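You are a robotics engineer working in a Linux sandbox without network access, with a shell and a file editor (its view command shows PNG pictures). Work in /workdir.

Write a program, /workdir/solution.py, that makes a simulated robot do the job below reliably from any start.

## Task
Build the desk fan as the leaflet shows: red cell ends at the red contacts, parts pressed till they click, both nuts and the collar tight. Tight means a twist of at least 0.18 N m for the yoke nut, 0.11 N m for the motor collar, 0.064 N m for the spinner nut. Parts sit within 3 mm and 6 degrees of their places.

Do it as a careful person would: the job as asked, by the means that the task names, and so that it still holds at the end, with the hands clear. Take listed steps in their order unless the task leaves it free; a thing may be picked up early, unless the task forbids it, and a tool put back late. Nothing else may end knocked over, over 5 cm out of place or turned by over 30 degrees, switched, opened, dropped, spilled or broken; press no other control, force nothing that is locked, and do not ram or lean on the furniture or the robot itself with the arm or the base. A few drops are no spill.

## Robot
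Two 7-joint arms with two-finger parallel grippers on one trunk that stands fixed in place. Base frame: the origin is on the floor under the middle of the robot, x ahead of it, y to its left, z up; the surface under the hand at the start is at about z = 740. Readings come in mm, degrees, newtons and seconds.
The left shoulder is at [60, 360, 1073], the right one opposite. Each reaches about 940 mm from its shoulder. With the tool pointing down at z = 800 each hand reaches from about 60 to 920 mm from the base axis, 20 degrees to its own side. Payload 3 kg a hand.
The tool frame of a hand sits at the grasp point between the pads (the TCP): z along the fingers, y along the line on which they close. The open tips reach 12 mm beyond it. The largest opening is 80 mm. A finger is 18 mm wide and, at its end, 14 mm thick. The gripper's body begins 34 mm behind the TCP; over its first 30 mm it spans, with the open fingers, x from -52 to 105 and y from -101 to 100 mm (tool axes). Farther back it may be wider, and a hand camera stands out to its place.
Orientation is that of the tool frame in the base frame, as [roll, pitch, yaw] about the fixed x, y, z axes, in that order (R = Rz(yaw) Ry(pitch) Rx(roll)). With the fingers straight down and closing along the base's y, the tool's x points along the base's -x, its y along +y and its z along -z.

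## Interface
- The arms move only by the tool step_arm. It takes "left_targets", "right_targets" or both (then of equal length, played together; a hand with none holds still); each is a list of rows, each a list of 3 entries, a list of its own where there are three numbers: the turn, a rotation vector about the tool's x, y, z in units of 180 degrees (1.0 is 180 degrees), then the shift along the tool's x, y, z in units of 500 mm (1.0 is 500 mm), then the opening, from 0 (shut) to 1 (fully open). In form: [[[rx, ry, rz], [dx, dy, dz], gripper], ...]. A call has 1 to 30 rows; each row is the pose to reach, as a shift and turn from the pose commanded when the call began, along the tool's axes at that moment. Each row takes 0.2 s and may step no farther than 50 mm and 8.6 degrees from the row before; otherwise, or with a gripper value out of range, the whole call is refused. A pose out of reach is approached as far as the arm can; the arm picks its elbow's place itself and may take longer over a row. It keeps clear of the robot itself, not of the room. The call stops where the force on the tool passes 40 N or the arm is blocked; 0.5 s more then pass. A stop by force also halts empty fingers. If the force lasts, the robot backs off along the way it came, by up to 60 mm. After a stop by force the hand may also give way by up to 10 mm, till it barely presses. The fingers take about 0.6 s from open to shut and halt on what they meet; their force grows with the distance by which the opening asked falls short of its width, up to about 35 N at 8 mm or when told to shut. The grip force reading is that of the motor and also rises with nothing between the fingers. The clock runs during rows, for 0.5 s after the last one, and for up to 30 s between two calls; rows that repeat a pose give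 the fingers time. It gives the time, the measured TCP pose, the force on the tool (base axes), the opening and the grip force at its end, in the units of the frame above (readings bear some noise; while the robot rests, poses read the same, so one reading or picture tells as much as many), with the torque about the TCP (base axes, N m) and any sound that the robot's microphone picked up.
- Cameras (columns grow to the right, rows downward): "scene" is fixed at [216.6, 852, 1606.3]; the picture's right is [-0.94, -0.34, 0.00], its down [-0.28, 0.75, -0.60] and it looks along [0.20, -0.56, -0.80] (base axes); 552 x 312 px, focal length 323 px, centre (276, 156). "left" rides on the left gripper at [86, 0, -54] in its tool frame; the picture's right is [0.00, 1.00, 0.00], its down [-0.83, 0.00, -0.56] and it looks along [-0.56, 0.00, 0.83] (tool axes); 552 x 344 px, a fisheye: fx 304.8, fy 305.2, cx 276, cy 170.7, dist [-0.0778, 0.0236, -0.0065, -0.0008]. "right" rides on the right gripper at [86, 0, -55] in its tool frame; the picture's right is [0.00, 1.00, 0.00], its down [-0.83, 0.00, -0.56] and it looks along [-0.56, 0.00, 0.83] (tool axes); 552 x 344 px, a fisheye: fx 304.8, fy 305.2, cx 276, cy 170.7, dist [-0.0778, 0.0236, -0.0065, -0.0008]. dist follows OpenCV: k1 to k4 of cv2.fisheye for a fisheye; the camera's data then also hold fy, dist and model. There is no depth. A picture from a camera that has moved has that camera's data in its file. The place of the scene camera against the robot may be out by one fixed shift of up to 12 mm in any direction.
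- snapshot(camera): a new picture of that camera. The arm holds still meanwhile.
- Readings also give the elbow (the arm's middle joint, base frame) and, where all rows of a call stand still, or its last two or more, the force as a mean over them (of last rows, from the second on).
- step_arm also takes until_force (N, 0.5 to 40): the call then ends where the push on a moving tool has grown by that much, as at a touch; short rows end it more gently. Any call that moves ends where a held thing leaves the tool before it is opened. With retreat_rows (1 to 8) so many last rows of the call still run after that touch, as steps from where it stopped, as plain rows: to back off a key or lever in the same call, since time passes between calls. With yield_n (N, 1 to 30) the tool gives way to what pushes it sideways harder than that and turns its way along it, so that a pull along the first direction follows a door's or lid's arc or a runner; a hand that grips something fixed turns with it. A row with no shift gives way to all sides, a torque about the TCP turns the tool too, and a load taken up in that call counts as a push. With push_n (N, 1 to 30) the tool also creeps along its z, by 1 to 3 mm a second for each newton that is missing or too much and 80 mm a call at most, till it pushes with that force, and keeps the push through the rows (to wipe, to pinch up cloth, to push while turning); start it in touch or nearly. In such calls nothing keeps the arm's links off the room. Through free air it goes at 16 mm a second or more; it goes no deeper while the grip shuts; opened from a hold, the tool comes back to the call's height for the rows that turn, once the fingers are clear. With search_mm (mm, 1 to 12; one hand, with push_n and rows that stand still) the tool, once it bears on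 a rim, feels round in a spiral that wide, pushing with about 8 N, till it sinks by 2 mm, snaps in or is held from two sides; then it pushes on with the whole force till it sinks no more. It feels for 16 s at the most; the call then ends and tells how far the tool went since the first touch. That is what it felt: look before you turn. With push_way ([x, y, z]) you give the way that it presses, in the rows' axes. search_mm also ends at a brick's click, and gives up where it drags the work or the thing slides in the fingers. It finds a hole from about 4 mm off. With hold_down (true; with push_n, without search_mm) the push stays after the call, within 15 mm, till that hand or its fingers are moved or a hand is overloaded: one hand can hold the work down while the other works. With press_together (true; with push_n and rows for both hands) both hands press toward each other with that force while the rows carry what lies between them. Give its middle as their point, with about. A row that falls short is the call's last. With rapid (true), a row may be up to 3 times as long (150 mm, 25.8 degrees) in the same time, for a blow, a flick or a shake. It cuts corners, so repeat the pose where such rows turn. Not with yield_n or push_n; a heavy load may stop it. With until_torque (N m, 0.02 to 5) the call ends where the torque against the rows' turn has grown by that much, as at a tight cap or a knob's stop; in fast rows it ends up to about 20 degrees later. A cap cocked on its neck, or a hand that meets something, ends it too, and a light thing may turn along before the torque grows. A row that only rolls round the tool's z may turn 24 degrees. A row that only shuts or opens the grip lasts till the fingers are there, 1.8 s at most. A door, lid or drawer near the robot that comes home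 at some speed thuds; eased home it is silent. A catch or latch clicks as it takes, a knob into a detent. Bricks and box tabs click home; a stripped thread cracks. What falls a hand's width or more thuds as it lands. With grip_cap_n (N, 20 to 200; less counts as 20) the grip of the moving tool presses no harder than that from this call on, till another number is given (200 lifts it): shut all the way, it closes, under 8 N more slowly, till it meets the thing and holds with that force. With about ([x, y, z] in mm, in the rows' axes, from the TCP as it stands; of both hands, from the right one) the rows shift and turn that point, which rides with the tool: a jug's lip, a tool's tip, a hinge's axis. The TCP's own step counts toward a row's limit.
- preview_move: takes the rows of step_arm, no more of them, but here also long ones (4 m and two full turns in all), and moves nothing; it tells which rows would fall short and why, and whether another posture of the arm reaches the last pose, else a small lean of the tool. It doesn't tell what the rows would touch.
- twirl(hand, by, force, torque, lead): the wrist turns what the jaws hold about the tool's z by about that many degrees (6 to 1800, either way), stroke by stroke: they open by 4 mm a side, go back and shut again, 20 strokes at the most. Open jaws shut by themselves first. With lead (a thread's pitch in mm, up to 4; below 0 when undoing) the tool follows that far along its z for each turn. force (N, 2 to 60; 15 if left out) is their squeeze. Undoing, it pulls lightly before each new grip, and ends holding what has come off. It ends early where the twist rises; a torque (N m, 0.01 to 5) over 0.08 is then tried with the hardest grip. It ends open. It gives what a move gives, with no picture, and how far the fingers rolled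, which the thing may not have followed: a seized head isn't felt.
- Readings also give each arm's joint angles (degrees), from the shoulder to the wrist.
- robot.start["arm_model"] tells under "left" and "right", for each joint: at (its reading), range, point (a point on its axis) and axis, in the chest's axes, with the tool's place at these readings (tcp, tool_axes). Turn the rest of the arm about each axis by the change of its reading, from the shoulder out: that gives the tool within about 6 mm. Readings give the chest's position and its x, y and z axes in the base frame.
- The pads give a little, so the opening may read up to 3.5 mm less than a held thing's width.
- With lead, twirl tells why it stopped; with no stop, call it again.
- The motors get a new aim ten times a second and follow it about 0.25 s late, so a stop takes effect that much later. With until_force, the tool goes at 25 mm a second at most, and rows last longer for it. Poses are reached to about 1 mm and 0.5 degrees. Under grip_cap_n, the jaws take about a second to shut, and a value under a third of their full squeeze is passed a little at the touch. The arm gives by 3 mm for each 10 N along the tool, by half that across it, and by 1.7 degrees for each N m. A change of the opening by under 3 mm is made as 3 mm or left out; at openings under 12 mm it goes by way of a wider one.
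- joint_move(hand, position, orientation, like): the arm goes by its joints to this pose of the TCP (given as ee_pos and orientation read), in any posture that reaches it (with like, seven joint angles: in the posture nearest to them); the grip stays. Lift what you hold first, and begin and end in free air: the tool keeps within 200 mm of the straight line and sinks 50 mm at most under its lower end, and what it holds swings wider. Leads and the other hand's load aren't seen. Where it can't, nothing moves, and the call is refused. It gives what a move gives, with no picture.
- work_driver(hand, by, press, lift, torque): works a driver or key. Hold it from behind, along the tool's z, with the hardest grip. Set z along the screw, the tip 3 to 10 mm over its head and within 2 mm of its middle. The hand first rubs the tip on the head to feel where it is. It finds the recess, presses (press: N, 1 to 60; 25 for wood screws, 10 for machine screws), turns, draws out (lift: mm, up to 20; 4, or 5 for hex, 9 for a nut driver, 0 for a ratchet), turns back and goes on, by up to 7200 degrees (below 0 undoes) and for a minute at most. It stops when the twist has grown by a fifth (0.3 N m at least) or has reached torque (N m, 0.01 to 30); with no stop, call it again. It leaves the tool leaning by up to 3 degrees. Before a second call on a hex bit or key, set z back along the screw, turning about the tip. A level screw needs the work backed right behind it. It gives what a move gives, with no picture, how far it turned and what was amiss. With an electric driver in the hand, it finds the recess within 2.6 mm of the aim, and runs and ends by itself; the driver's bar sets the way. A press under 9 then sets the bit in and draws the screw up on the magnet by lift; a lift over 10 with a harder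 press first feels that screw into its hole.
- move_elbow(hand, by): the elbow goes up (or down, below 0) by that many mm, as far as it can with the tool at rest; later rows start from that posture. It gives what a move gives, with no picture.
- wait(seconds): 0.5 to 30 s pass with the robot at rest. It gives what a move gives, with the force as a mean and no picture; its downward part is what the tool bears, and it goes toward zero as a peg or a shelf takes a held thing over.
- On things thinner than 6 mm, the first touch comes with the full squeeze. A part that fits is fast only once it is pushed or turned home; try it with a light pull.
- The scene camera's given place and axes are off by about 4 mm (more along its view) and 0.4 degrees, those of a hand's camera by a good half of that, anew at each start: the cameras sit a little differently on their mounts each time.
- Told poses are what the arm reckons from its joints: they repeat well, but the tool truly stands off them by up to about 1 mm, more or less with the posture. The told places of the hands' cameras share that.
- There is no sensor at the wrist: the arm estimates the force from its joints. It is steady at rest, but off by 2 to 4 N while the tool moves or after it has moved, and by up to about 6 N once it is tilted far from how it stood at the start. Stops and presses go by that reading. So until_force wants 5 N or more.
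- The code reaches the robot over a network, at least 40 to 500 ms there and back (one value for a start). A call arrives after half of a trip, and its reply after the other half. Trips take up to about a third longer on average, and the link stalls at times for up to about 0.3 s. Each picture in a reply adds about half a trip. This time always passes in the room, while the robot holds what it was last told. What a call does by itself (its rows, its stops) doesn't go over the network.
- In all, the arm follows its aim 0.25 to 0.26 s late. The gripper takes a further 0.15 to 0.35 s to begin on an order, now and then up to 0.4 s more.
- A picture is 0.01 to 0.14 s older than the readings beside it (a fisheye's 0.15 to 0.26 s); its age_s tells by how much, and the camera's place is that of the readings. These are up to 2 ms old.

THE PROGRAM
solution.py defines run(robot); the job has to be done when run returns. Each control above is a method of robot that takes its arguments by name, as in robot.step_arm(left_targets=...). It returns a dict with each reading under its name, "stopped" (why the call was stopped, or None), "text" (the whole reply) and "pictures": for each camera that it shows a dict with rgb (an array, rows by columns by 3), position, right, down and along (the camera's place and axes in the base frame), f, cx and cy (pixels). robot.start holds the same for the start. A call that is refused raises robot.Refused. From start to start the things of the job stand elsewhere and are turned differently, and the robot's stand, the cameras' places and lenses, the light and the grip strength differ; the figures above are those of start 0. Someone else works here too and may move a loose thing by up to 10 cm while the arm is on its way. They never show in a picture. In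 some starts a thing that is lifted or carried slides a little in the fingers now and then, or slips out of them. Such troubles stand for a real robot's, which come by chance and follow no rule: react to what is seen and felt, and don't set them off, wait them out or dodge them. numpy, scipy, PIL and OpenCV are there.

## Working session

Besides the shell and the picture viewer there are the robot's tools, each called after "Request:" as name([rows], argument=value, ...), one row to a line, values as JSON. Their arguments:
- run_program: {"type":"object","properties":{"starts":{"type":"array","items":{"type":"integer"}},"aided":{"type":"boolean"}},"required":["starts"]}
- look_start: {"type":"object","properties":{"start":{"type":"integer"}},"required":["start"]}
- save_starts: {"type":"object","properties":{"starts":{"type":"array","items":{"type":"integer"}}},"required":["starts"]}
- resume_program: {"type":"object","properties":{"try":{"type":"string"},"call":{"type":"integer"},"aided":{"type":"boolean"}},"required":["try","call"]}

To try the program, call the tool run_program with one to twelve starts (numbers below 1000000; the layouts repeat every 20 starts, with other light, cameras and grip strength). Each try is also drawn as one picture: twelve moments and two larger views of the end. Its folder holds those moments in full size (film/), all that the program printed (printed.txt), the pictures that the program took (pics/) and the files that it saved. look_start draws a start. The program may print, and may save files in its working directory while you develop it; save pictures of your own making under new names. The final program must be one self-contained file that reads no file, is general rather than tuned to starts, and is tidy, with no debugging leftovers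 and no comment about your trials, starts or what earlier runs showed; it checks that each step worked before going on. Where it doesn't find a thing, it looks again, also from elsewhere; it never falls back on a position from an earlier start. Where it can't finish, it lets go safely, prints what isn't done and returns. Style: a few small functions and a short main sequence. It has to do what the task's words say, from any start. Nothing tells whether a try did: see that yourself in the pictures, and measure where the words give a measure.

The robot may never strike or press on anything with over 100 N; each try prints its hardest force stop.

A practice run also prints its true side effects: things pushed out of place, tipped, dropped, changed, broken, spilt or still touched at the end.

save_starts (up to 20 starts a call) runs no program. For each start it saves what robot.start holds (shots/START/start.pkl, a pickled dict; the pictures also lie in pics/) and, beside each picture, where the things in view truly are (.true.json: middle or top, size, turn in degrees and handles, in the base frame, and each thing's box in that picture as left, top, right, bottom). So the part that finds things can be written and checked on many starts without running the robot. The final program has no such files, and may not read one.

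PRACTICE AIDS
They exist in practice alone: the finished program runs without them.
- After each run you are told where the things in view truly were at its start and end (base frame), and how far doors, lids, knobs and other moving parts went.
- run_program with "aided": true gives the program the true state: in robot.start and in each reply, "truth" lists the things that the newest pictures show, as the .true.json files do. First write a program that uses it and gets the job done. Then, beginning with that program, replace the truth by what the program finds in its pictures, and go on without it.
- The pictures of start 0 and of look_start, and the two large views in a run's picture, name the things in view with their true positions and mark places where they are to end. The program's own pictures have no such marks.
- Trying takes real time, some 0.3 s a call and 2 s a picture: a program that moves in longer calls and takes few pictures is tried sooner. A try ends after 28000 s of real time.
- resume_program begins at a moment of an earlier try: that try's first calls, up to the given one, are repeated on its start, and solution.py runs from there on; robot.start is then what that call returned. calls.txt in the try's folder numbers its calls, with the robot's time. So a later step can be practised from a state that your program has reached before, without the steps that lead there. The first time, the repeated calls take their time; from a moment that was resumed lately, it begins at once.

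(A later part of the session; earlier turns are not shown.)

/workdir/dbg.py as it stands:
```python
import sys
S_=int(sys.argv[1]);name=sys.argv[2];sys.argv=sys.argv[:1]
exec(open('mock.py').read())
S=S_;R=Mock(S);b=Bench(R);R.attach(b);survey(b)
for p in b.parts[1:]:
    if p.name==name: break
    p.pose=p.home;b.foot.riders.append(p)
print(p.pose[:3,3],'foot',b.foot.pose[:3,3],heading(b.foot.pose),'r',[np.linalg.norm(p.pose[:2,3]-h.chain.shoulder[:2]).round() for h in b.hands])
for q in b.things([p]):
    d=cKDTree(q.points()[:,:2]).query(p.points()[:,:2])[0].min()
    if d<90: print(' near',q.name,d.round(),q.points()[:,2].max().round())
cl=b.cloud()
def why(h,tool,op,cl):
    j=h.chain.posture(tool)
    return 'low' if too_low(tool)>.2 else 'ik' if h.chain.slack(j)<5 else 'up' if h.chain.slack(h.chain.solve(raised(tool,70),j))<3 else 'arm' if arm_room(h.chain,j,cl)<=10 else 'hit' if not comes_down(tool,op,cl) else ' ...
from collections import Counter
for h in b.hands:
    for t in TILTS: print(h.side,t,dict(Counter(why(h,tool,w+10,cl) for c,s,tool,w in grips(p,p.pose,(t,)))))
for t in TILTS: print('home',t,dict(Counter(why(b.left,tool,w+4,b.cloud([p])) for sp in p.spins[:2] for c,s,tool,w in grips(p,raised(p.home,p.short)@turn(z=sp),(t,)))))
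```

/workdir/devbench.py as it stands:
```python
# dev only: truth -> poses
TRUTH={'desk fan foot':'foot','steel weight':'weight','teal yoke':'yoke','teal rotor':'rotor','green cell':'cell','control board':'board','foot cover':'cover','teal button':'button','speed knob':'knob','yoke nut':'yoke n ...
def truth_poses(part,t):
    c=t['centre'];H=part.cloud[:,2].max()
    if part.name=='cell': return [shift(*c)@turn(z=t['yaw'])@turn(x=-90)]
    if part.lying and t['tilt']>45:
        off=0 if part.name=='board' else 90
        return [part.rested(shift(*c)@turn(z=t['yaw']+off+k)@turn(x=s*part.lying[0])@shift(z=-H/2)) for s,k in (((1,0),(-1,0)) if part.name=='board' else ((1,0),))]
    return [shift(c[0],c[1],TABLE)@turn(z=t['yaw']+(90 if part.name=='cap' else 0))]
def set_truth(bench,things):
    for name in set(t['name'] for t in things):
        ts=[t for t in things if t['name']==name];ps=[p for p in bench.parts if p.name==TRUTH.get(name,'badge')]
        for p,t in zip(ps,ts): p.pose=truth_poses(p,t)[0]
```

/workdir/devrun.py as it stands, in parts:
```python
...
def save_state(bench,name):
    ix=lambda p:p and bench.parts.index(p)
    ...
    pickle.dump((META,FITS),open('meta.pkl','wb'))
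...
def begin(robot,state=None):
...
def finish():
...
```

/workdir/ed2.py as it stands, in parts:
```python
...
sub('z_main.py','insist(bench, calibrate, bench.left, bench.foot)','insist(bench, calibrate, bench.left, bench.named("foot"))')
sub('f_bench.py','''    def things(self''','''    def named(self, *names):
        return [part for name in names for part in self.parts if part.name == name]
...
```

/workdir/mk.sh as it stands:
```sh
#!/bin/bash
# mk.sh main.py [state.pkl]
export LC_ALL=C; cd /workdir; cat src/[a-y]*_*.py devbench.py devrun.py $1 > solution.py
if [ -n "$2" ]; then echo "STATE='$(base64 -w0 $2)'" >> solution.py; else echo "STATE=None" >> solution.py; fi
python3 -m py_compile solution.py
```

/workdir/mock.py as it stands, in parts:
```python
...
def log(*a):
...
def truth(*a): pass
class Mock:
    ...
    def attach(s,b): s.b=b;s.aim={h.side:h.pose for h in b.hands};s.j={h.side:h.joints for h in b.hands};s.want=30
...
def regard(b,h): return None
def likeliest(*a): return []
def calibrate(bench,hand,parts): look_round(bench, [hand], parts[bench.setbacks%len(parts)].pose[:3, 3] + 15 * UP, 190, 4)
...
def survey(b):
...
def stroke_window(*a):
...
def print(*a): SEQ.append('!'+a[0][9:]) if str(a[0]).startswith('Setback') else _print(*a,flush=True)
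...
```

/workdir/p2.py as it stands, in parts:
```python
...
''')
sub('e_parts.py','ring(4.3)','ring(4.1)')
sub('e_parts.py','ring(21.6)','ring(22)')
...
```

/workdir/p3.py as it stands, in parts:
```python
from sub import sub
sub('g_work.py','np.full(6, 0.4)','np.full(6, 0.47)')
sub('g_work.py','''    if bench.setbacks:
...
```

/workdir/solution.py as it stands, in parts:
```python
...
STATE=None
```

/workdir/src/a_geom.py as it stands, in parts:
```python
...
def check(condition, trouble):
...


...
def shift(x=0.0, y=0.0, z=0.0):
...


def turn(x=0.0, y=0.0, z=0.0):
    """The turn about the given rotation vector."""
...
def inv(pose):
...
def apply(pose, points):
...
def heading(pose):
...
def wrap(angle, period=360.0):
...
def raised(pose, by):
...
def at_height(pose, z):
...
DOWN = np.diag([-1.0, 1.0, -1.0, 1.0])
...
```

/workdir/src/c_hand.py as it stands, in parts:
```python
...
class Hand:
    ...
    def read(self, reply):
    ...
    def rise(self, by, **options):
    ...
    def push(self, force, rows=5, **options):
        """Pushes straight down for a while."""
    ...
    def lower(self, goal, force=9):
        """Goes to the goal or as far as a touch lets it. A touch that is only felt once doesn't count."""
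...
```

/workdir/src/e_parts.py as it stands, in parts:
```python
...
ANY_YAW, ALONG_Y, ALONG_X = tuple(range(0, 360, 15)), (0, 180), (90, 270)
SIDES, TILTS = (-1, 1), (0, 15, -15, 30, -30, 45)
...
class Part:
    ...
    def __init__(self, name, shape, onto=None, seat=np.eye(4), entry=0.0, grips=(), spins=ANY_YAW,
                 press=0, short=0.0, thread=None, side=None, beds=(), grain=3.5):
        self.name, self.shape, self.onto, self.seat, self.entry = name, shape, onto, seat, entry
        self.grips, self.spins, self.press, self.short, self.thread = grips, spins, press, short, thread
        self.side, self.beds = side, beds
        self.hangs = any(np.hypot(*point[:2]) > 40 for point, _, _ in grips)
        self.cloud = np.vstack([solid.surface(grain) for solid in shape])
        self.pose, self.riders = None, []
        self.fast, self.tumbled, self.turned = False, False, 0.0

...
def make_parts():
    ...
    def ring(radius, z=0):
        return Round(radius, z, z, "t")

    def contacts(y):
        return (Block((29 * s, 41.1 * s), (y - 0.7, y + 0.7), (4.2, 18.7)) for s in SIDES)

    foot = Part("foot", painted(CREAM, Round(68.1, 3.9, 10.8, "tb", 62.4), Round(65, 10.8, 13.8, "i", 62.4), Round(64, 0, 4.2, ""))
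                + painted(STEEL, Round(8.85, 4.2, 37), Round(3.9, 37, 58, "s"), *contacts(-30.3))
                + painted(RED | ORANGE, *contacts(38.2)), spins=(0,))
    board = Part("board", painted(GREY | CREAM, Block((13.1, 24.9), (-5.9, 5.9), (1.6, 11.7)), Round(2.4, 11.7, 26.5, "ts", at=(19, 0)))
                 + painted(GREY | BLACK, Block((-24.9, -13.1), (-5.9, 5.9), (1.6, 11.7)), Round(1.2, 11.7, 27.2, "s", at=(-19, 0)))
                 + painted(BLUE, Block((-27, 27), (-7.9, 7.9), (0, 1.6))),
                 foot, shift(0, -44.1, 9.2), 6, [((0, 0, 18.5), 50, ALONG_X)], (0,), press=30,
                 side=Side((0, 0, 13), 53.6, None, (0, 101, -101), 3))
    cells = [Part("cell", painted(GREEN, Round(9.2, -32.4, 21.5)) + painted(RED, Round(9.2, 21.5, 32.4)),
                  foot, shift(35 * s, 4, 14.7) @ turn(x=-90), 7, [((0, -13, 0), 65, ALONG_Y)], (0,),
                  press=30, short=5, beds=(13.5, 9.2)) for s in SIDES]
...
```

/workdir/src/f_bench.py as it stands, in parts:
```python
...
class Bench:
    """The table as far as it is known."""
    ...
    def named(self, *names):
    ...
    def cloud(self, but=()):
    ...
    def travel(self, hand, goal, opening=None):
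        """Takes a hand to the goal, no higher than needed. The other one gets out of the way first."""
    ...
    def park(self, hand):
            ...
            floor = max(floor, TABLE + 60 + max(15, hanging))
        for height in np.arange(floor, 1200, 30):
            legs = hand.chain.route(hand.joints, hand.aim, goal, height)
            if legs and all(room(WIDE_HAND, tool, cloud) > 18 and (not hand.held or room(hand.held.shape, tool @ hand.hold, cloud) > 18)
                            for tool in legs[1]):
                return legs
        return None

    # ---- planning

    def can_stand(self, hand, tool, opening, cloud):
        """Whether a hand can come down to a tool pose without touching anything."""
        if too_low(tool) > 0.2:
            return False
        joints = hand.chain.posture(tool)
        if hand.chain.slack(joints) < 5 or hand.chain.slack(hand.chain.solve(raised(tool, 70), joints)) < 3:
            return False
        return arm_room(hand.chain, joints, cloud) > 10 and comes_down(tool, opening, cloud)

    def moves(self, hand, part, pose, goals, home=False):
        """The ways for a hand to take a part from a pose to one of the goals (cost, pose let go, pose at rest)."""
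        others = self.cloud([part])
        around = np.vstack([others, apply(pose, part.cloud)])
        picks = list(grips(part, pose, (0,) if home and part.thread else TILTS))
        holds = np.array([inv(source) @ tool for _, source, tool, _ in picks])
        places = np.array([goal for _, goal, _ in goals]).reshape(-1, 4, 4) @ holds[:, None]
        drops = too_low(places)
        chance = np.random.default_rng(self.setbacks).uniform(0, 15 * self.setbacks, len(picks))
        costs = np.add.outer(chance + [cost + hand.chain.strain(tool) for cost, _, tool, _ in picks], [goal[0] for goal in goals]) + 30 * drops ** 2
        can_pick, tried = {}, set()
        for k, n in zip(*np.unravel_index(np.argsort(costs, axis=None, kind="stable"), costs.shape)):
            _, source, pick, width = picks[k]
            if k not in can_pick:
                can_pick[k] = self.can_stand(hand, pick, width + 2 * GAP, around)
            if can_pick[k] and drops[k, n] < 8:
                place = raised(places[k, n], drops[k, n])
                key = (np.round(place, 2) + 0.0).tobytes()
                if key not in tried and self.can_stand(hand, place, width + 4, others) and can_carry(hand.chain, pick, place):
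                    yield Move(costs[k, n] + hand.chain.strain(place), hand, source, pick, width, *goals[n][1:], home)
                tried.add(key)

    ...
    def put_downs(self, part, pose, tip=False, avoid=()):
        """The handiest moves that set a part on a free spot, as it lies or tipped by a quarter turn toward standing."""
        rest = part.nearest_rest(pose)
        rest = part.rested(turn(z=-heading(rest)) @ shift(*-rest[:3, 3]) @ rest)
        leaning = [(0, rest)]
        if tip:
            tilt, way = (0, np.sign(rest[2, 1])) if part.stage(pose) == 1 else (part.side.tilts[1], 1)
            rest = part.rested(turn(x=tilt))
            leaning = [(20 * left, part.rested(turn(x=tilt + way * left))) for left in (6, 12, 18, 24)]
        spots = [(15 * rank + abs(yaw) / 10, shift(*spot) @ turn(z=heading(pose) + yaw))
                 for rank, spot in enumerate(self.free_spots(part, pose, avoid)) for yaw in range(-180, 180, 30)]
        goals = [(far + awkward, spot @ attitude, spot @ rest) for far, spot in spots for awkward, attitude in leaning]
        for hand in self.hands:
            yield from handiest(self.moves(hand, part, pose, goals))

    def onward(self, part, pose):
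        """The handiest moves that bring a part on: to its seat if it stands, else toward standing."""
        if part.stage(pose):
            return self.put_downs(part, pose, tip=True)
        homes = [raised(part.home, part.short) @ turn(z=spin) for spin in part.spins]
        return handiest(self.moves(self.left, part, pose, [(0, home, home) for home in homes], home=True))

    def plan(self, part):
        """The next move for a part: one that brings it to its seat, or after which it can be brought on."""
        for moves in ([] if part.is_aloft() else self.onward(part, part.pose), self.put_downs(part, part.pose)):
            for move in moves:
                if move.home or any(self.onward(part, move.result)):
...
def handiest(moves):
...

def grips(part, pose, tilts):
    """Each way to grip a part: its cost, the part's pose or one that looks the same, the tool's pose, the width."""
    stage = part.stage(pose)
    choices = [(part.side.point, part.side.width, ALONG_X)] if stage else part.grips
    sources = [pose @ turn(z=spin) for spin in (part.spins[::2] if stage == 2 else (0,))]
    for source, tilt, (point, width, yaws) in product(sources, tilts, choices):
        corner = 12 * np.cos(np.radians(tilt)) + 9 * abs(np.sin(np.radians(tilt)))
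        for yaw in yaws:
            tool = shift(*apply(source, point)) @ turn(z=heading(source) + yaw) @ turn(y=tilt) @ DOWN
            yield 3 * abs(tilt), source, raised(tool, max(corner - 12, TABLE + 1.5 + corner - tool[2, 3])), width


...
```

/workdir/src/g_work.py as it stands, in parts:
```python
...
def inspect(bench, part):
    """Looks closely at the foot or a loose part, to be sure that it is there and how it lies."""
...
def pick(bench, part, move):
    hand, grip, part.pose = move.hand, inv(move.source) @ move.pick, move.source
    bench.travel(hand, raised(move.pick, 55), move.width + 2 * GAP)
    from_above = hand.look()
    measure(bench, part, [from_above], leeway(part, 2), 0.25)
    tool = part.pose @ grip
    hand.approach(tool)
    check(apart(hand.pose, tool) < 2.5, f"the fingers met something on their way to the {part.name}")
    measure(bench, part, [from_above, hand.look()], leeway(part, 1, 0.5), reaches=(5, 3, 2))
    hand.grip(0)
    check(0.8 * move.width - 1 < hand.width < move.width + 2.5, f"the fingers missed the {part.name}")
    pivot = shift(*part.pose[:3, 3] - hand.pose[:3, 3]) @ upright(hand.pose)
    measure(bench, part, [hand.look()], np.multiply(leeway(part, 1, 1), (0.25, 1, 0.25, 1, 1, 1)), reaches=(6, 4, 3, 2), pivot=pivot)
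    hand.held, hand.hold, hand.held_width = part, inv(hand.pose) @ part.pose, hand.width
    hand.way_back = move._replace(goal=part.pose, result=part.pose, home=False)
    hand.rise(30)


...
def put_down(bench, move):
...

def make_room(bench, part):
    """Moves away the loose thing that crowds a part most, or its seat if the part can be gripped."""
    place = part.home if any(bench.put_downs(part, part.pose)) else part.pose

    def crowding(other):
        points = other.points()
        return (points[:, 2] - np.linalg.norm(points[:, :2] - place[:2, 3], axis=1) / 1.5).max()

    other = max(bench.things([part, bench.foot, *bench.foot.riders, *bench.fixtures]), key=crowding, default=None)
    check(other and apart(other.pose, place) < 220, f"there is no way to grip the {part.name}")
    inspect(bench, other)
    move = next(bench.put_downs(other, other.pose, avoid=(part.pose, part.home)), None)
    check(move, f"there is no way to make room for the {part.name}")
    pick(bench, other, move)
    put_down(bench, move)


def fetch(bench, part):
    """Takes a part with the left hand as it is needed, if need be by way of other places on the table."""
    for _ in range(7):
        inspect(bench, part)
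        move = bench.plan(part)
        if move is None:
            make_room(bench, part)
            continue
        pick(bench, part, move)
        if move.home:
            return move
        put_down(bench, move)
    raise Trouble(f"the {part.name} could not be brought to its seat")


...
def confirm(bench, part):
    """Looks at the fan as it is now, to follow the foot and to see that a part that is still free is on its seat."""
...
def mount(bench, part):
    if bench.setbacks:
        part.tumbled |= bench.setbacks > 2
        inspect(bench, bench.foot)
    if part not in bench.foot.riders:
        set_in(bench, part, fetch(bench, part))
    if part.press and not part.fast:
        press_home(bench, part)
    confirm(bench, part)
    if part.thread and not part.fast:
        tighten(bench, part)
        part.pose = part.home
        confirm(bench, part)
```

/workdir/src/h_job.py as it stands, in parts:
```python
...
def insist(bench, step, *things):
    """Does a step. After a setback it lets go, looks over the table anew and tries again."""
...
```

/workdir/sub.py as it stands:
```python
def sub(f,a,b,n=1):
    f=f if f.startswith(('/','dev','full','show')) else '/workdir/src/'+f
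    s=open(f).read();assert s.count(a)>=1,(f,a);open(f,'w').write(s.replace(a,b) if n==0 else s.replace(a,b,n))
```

```bash
cd /workdir; cat > p4.py <<'EOF'
from sub import sub
sub('f_bench.py','''    def moves(self, hand, part, pose, goals, home=False):
        """The ways for a hand to take a part from a pose to one of the goals (cost, pose let go, pose at rest)."""
        others = self.cloud([part])
        around = np.vstack([others, apply(pose, part.cloud)])
        picks = list(grips(part, pose, (0,) if home and part.thread else TILTS))
''','''    def moves(self, hand, part, picks, goals, home=False):
        """The ways for a hand to take a part by one of the picks to one of the goals (cost, pose let go, pose at rest)."""
        others = self.cloud([part])
        around = np.vstack([others, apply(picks[0][1], part.cloud)])
''')
sub('f_bench.py','''        for hand in self.hands:
            yield from handiest(self.moves(hand, part, pose, goals))
''','''        picks = list(grips(part, pose, TILTS, rough=not tip))
        for hand in self.hands:
            yield from handiest(self.moves(hand, part, picks, goals))
''')
sub('f_bench.py','''        return handiest(self.moves(self.left, part, pose, [(0, home, home) for home in homes], home=True))
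''','''        picks = list(grips(part, pose, TILTS[:1] if part.thread else TILTS))
        return handiest(self.moves(self.left, part, picks, [(0, home, home) for home in homes], home=True))
''')
sub('f_bench.py','''def grips(part, pose, tilts):
    """Each way to grip a part: its cost, the part's pose or one that looks the same, the tool's pose, the width."""
    stage = part.stage(pose)
    choices = [(part.side.point, part.side.width, ALONG_X)] if stage else part.grips
    sources = [pose @ turn(z=spin) for spin in (part.spins[::2] if stage == 2 else (0,))]
    for source, tilt, (point, width, yaws) in product(sources, tilts, choices):
''','''def rough_grips(part, pose):
    """Grips across the middle of a lying part at any yaw. They do to carry it, though it may turn in them."""
    points = apply(pose, part.cloud)
    for yaw in ANY_YAW:
        frame = shift(*points.mean(0)) @ turn(z=heading(pose) + yaw)
        x, y, _ = apply(inv(frame), points).T
        low, high = y[np.abs(x) < 10].min(), y[np.abs(x) < 10].max()
        if high - low < 68:
            yield 150 + 4 * abs(wrap(yaw, 90)), apply(inv(pose) @ frame, (0, (low + high) / 2, 0)), high - low, (yaw,)


def grips(part, pose, tilts, rough=False):
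    """Each way to grip a part: its cost, the part's pose or one that looks the same, the tool's pose, the width."""
    stage = part.stage(pose)
    choices = [(0, *grip) for grip in ([(part.side.point, part.side.width, ALONG_X)] if stage else part.grips)]
    if rough and not part.hangs and (stage == 1 or part.beds):
        choices += rough_grips(part, pose)
    sources = [pose @ turn(z=spin) for spin in (part.spins[::2] if stage == 2 else (0,))]
    for source, tilt, (cost, point, width, yaws) in product(sources, tilts, choices):
''')
sub('f_bench.py','yield 3 * abs(tilt), source,','yield cost + 3 * abs(tilt), source,')
sub('g_work.py','check(0.8 * move.width - 1 < hand.width < move.width + 2.5,','check((0.8 if move.home else 0.4) * move.width - 1 < hand.width < move.width + 2.5,')
EOF
python3 p4.py; (python3 mock.py 15 19 > v/m0.txt & T=1 python3 mock.py 0 1 > v/m1.txt; wait); cat v/m0.txt v/m1.txt
```

```text
15 r457 t1516 sw7 cpu51 board:l-30/47>l0 cell:l15>l0 cell:l15>l0 weight:l45>l0 cover:l30 button:l15 yoke nut:l0>w26(12s) cap:r-30>l-15/51>l0 cap:r45/-33>l0 motor:l-30/54>l0 collar:l0>w70 spinner nut:l0>w70 badge:l-15
19 r566 t1535 sw9 cpu49 board:l0>r45/-32>l0 yoke nut:l0>w26(9s) cap:r0>l-30/48>l15>short[474.  17. 812.] cap:r0>l-30/48>l0 motor:r-30/54>l0 collar:l0>w70 spinner nut:l0>w70 badge:l-15
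['  File "<string>", line 1215, in inspect', '  File "<string>", line 1215, in <lambda>', '  File "<string>", line 1197, in rim_clarity', '  File "<string>", line 515, in visible_edges', "AttributeError: 'NoneType' object has no attribute 'eye'"] set()
0 r619 t366 sw1 cpu18 board:l15>l-30/47>l15 weight:l-30/48>l0
['  File "<string>", line 1215, in inspect', '  File "<string>", line 1215, in <lambda>', '  File "<string>", line 1197, in rim_clarity', '  File "<string>", line 515, in visible_edges', "AttributeError: 'NoneType' object has no attribute 'eye'"] set()
1 r536 t389 sw2 cpu12 board:l45/-32>l0 cell:l0>l0 cell:l0>l0 weight:l-30/48>l0 cover:l30
```

```bash
cd /workdir; sed -i 's/^def likeliest(\*a): return \[\]/def likeliest(*a): return []\ndef rim_clarity(*a): return 0/' mock.py
cat > full.py <<'EOF'
def probe(b,part):
    h=b.left
    if part.name=='yoke':
        start,a=stroke_window(b,h,b.named('yoke nut')[0]);tool=at_height(start@turn(z=a/2),part.pose[2,3]+11.2+12);op=36
    else:
        tool=min((part.pose@shift(z=36)@turn(z=y)@DOWN for y in ANY_YAW),key=h.chain.strain);op=12
    b.travel(h,raised(tool,50),op);h.lower(raised(tool,-2),7);h.clicks=0;log(' PROBE touch',part.name,h.pose[2,3]-tool[2,3],h.force)
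    for f in (15,30): h.push(f);log(' PROBE',f,h.pose[2,3]-tool[2,3],h.force,h.clicks)
    h.rise(70);confirm(b,part);truth(part.name)
def run(robot):
    b=begin(robot,STATE)
    import re
    m=re.search(r'start(\d+)',os.getcwd());k=int(m.group(1)) if m else 1
    try:
        if not STATE:
            insist(b,find_all);insist(b,calibrate,b.right,b.named('guard','cover','foot'));insist(b,calibrate,b.left,b.named('foot'));insist(b,find_all)
        for part in b.parts[1:]:
            if part not in b.foot.riders or (part.thread or part.press) and not part.fast:
                insist(b,mount,part)
                if k in (66,70,74) and part.name in('yoke','rotor'):
                    with suppress(Trouble): probe(b,part)
        save_state(b,'done')
    except Trouble as t: print('Not done from',part.name if 'part' in dir() else 'start',t)
    except Exception: log(traceback.format_exc());print('crash')
    for step in (let_go, lambda bench: bench.park(bench.left)):
        with suppress(Trouble, robot.Refused): step(b)
    finish()
EOF
(F=1 timeout 420 python3 mock.py 0 1 2 3 4 5 6 7 > v/m0.txt & T=1 timeout 420 python3 mock.py 0 1 2 5 7 > v/m1.txt; wait); cat v/m0.txt v/m1.txt | cut -c1-600
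```

```text
0 r681 t1433 sw6 cpu43 board:l0>l-30/47>l0 yoke nut:l0>w26(11s) cap:l-30/48>l0 cap:r30>l0 motor:l-30/54>l0 collar:l-30>l0>w70 spinner nut:l0>w70
1 r633 t1538 sw8 cpu47 board:l15>r45/-32>l0 weight:l15 cover:l15 yoke nut:l0>w26(10s) cap:r0>l0 cap:r30>l-30/48>l0 motor:r-30/54>l0 collar:l-30>l0>w70 spinner nut:l0>w70 badge:l-15
2 r705 t2679 sw8 cpu213 board:FAIL>!the board could not be brought to its seat>l0(175s) yoke nut:l0>w26(10s) cap:r-15/51>l0 cap:r0>l0 motor:l-15/51>l0 collar:l-15>l0>w70 spinner nut:l0>w70
3 r485 t1394 sw8 cpu44 board:l0>l-30/47>l0 cell:l15 cell:l15 weight:l15 cover:l30 yoke nut:l0>w26(9s) cap:l-30/48>l0 motor:r-30/54>l0 collar:l0>w70 spinner nut:l0>w70
4 r551 t1432 sw6 cpu39 board:l-30/47>l0 cell:l30>l0 cell:l30>l0 cover:l15 yoke nut:l0>w26(10s) cap:l15>l-30/48>l0 motor:r-30/54>l0 collar:l0>w70 spinner nut:l0>w70 badge:l-30
0 r619 t1845 sw6 cpu66 board:l15>l-30/47>l15 weight:l-30/48>l0 button:l-30/48>l-30/36d2>l0 knob:l30/-36d6>l0 yoke:l45/-45>l0 yoke nut:l-30/48>l0>w26(11s) cap:l45/-21d3>l45/-33>l0 cap:r-15>l45/-33>l0 motor:l-30/54>l0 collar:r-30/54>l45/-33>l0>w70(9s) spinner nut:r-30/48>l0>w70 badge:l0>l-30/42>l0
1 r536 t2033 sw11 cpu65 board:l45/-32>l0 cell:l0>l0 cell:l0>l0 weight:l-30/48>l0 cover:l30 button:l-15/51>l45/-21>l0 knob:l-15/51>l0 yoke:FAIL>!there is no way to grip the yoke yoke nut:r-30/48>l0>w26(11s) cap:r-30/48>l0 cap:r-30/48>l0 motor:!a pose is out of reach>r-15>r-30/54>l0 collar:l-30/54>l-30/48>l0>w70 spinner nut:l-30/48>l-30/48>l0>w70(8s) badge:l45/-27>l0
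2 r630 t1854 sw7 cpu61 board:l0>l-30/47>l0 weight:l30/-36>l0 button:l15>l-30/36d2>l0 knob:r-30/48>l0>short[460. -71. 764.] yoke:l-15/75>l0 yoke nut:l-30/54>l-15/51>l0>w26(13s) cap:r0>l-15/51d6>l-15/51>l0 cap:r-30/48>l0 motor:l-30/54>l0 collar:l-30/54>l-30/48>l0>w70 spinner nut:l-30/48>l0>w70 badge:l-30/42>l0
```

```bash
cd /workdir; cat > ff.py <<'EOF'
import sys
L_=[int(a) for a in sys.argv[1:]];sys.argv=sys.argv[:1]
exec(open('mock.py').read())
from collections import Counter
for S in L_:
    R=Mock(S);b=Bench(R);R.attach(b);survey(b);f0=b.foot.pose;rng=np.random.default_rng(S)
    lx=lambda:-apply(inv(shift(*b.leaflet.pose[:3,3])@turn(z=heading(b.leaflet.pose))),b.foot.pose[:3,3])[0]
    out=[f'{S}: r{np.linalg.norm(f0[:2,3]-[60,360]):.0f} l{lx():.0f}']
    for k in range(10):
        a=k*.628;b.foot.pose=shift(100*np.cos(a),100*np.sin(a))@f0@turn(z=rng.uniform(0,360))
        if lx()<75:
            b.foot.pose=shift(lx()-75)@b.foot.pose
        for p in b.parts[1:]: p.pose=None
        bad=[]
        for p in b.parts[1:]:
            cl=b.cloud([p])
            if not any(b.can_stand(b.left,tool,w+4,cl) for sp in p.spins[:2] for c,s,tool,w in grips(p,raised(p.home,p.short)@turn(z=sp),(0,) if p.thread else TILTS)): bad.append(p.name)
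            p.pose=p.home
            if p.thread:
                try: stroke_window(b,b.left,p)
                except Trouble: bad.append('t:'+p.name)
        if bad: out.append(f'[r{np.linalg.norm(b.foot.pose[:2,3]-[60,360]):.0f} l{lx():.0f} {",".join(bad)}]')
    print(*out)
EOF
(timeout 500 python3 ff.py 0 1 2 3 4 5 6 7 8 9 > v/m0.txt & timeout 500 python3 ff.py 10 11 12 13 14 15 16 17 18 19 > v/m1.txt; wait); cat v/m0.txt v/m1.txt | cut -c1-420
```

```text
Traceback (most recent call last):
  File "/workdir/ff.py", line 20, in <module>
    try: stroke_window(b,b.left,p)
         ~~~~~~~~~~~~~^^^^^^^^^^^^
  File "<string>", line 62, in stroke_window
NameError: name 'SEQ' is not defined
Traceback (most recent call last):
  File "/workdir/ff.py", line 20, in <module>
    try: stroke_window(b,b.left,p)
         ~~~~~~~~~~~~~^^^^^^^^^^^^
  File "<string>", line 62, in stroke_window
NameError: name 'SEQ' is not defined
```

```bash
cd /workdir; sed -i 's/stroke_window(b,b.left,p)/_win(b,b.left,p)/' ff.py; (timeout 550 python3 ff.py 0 1 2 3 4 5 6 7 8 9 > v/m0.txt & timeout 550 python3 ff.py 10 11 12 13 14 15 16 17 18 19 > v/m1.txt; wait); cat v/m0.txt v/m1.txt | cut -c1-420
```

```text
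0: r619 l124
1: r536 l159
2: r630 l186
3: r485 l146 [r552 l75 board]
4: r451 l180
5: r614 l142
6: r481 l122
7: r610 l149
8: r648 l129
9: r471 l197
10: r439 l186
11: r416 l222 [r317 l296 yoke nut,t:yoke nut,motor,collar,t:collar,spinner nut,t:spinner nut]
12: r460 l194
13: r540 l168
14: r594 l177
15: r457 l140 [r515 l75 board]
16: r451 l194
17: r572 l131
18: r465 l164
19: r566 l156
```

```bash
cd /workdir; cat > p5.py <<'EOF'
from sub import sub
sub('g_work.py','''    inspect(bench, other)
    move = next(bench.put_downs(other, other.pose, avoid=(part.pose, part.home)), None)
    check(move, f"there is no way to make room for the {part.name}")
    pick(bench, other, move)
    put_down(bench, move)
''','''    carry_off(bench, other, part.pose, part.home)
''')
sub('g_work.py','''def make_room(bench, part):''','''def carry_off(bench, part, *avoid):
    """Sets a part on a free spot, far from the poses to avoid."""
    inspect(bench, part)
    move = next(bench.put_downs(part, part.pose, avoid=avoid), None)
    check(move, f"there is no way to move the {part.name} aside")
    pick(bench, part, move)
    put_down(bench, move)


def make_room(bench, part):''')
sub('g_work.py','''    if bench.setbacks:
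        part.tumbled |= bench.setbacks > 2
        inspect(bench, bench.foot)
''','''    if not bench.foot.riders and not bench.foot_is_handy():
        carry_off(bench, bench.foot, bench.foot.pose)
        inspect(bench, bench.foot)
    elif bench.setbacks:
        inspect(bench, bench.foot)
    part.tumbled |= bench.setbacks > 2
''')
sub('f_bench.py','''    # ---- planning
''','''    # ---- planning

    def foot_is_handy(self):
        """Whether the foot stands clear of the leaflet, and where the left hand can work on it from straight above."""
        middle = self.foot.pose[:2, 3]
        clear = np.linalg.norm(self.leaflet.points()[:, :2] - middle, axis=1).min()
        return clear > 100 and 380 < np.linalg.norm(middle - self.left.chain.shoulder[:2]) < 750
''')
sub('e_parts.py','*contacts(38.2)), spins=(0,))','*contacts(38.2)), grips=[((0, 0, 33), 17.7, ANY_YAW)], spins=(0,))')
EOF
python3 p5.py; (F=1 timeout 300 python3 mock.py 2 15 > v/m0.txt & F=1 SEED=1 timeout 300 python3 mock.py 3 8 > v/m1.txt; wait); cat v/m0.txt v/m1.txt | cut -c1-600
```

```text
2 r705 t2679 sw8 cpu217 board:FAIL>!the board could not be brought to its seat>l0(179s) yoke nut:l0>w26(10s) cap:r-15/51>l0 cap:r0>l0 motor:l-15/51>l0 collar:l-15>l0>w70 spinner nut:l0>w70
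15 r440 t1549 sw14 cpu55 board:l-30/47>l0 cell:l15>l15 cell:l15>l15 weight:l45>l0>short[275. 444. 924.] cover:l30 button:l15 yoke nut:l0>w26(12s) cap:r-30>l-15/51>l0 cap:r45/-33>l0 motor:l-30/54>l0 collar:l0>w70 spinner nut:l0>w70 badge:l-15
3 r485 t1394 sw8 cpu44 board:l0>l-30/47>l0 cell:l15 cell:l15 weight:l15 cover:l30 yoke nut:l0>w26(9s) cap:l-30/48>l0 motor:r-30/54>l0 collar:l0>w70 spinner nut:l0>w70
8 r599 t1496 sw7 cpu41 board:(foot)l0>l45/-32>l0 yoke nut:l0>w26(10s) cap:l-30/48>l0 cap:r30/-36>l0 motor:r-30/54>l0 collar:l-30>l0>w70 spinner nut:l0>w70
```

```bash
cd /workdir; F=1 python3 dbg.py 2 board
```

```text
[500.87 144.24 748.46] foot [753.15 233.57 740.4 ] -92.56312122429891 r [np.float64(491.0), np.float64(670.0)]
 near cell 88.0 759.0
 near cell 48.0 759.0
 near rotor 50.0 764.0
 near tray 35.0 749.0
left 0 {'ok': 2}
left 15 {'ok': 2}
left -15 {'ik': 1, 'ok': 1}
left 30 {'ok': 2}
left -30 {'ik': 1, 'ok': 1}
left 45 {'ok': 1, 'hit': 1}
right 0 {'ok': 2}
right 15 {'ok': 1, 'ik': 1}
right -15 {'ok': 2}
right 30 {'ok': 1, 'ik': 1}
right -30 {'hit': 1, 'ok': 1}
right 45 {'ik': 2}
home 0 {'hit': 2}
home 15 {'hit': 2}
home -15 {'hit': 2}
home 30 {'hit': 2}
home -30 {'hit': 2}
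home 45 {'ik': 2}
```

```bash
cd /workdir; cat > p6.py <<'EOF'
from sub import sub
sub('g_work.py','''    """Moves away the loose thing that crowds a part most, or its seat if the part can be gripped."""
    place = part.home if any(bench.put_downs(part, part.pose)) else part.pose
''','''    """Moves away the loose thing that crowds a part most, or its seat if there is no room at that."""
    place = part.pose if bench.has_room_at_seat(part) else part.home
''')
sub('g_work.py','''        move = bench.plan(part)
        if move is None:
''','''        move = bench.has_room_at_seat(part) and bench.plan(part)
        if not move:
''')
sub('f_bench.py','''        homes = [raised(part.home, part.short) @ turn(z=spin) for spin in part.spins]
        picks = list(grips(part, pose, TILTS[:1] if part.thread else TILTS))
        return handiest(self.moves(self.left, part, picks, [(0, home, home) for home in homes], home=True))
''','''        homes = [raised(part.home, part.short) @ turn(z=spin) for spin in part.spins]
        return handiest(self.moves(self.left, part, list(grips(part, pose, part.tilts)), [(0, home, home) for home in homes], home=True))

    def has_room_at_seat(self, part):
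        cloud = self.cloud([part])
        return any(self.can_stand(self.left, tool, width + 4, cloud) for _, _, tool, width in grips(part, raised(part.home, part.short), part.tilts))
''')
sub('e_parts.py','''        self.side, self.beds = side, beds
''','''        self.side, self.beds, self.tilts = side, beds, TILTS[:1] if thread else TILTS
''')
EOF
python3 p6.py; (F=1 timeout 300 python3 mock.py 2 9 > v/m0.txt & timeout 300 python3 mock.py 6 11 > v/m1.txt; wait); cat v/m0.txt v/m1.txt | cut -c1-600
```

```text
2 r705 t1462 sw3 cpu48 board:(drum)l0>l0>l45/-32>l0 yoke nut:l0>w26(12s) cap:r-15/51>l0 cap:r0>l0 motor:l-15/51>l0 collar:l-15>l0>w70(8s) spinner nut:l0>w70
9 r564 t1417 sw9 cpu46 board:l45/-32>l0 cell:l30 cell:l15>short[344. 284. 935.] yoke nut:l0>w26(11s) cap:l-15/51>l0 cap:l0>l-30/48>l0>short[579. 356. 891.] motor:l45/-33>l0 collar:l0>w70 spinner nut:l0>w70
6 r481 t1342 sw8 cpu41 board:l45/-32>l0 cell:l15 cover:l30 knob:l15 yoke nut:l0>w26(12s) cap:l-15/51>l0 motor:l45/-33>l0 collar:l0>w70 spinner nut:l0>w70 guard:l-15
11 r416 t1462 sw12 cpu46 board:l0>l45/-32>l0 cell:l15 cell:l15 cover:l30 yoke nut:l0>w26(10s) cap:r-15/51>l0 cap:l-15/51>l0 motor:l-15>l-30/54>l0 collar:l0>w70 spinner nut:l0>w70
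```

```bash
cd /workdir
./mk.sh full.py
```

```text
(no output)
```

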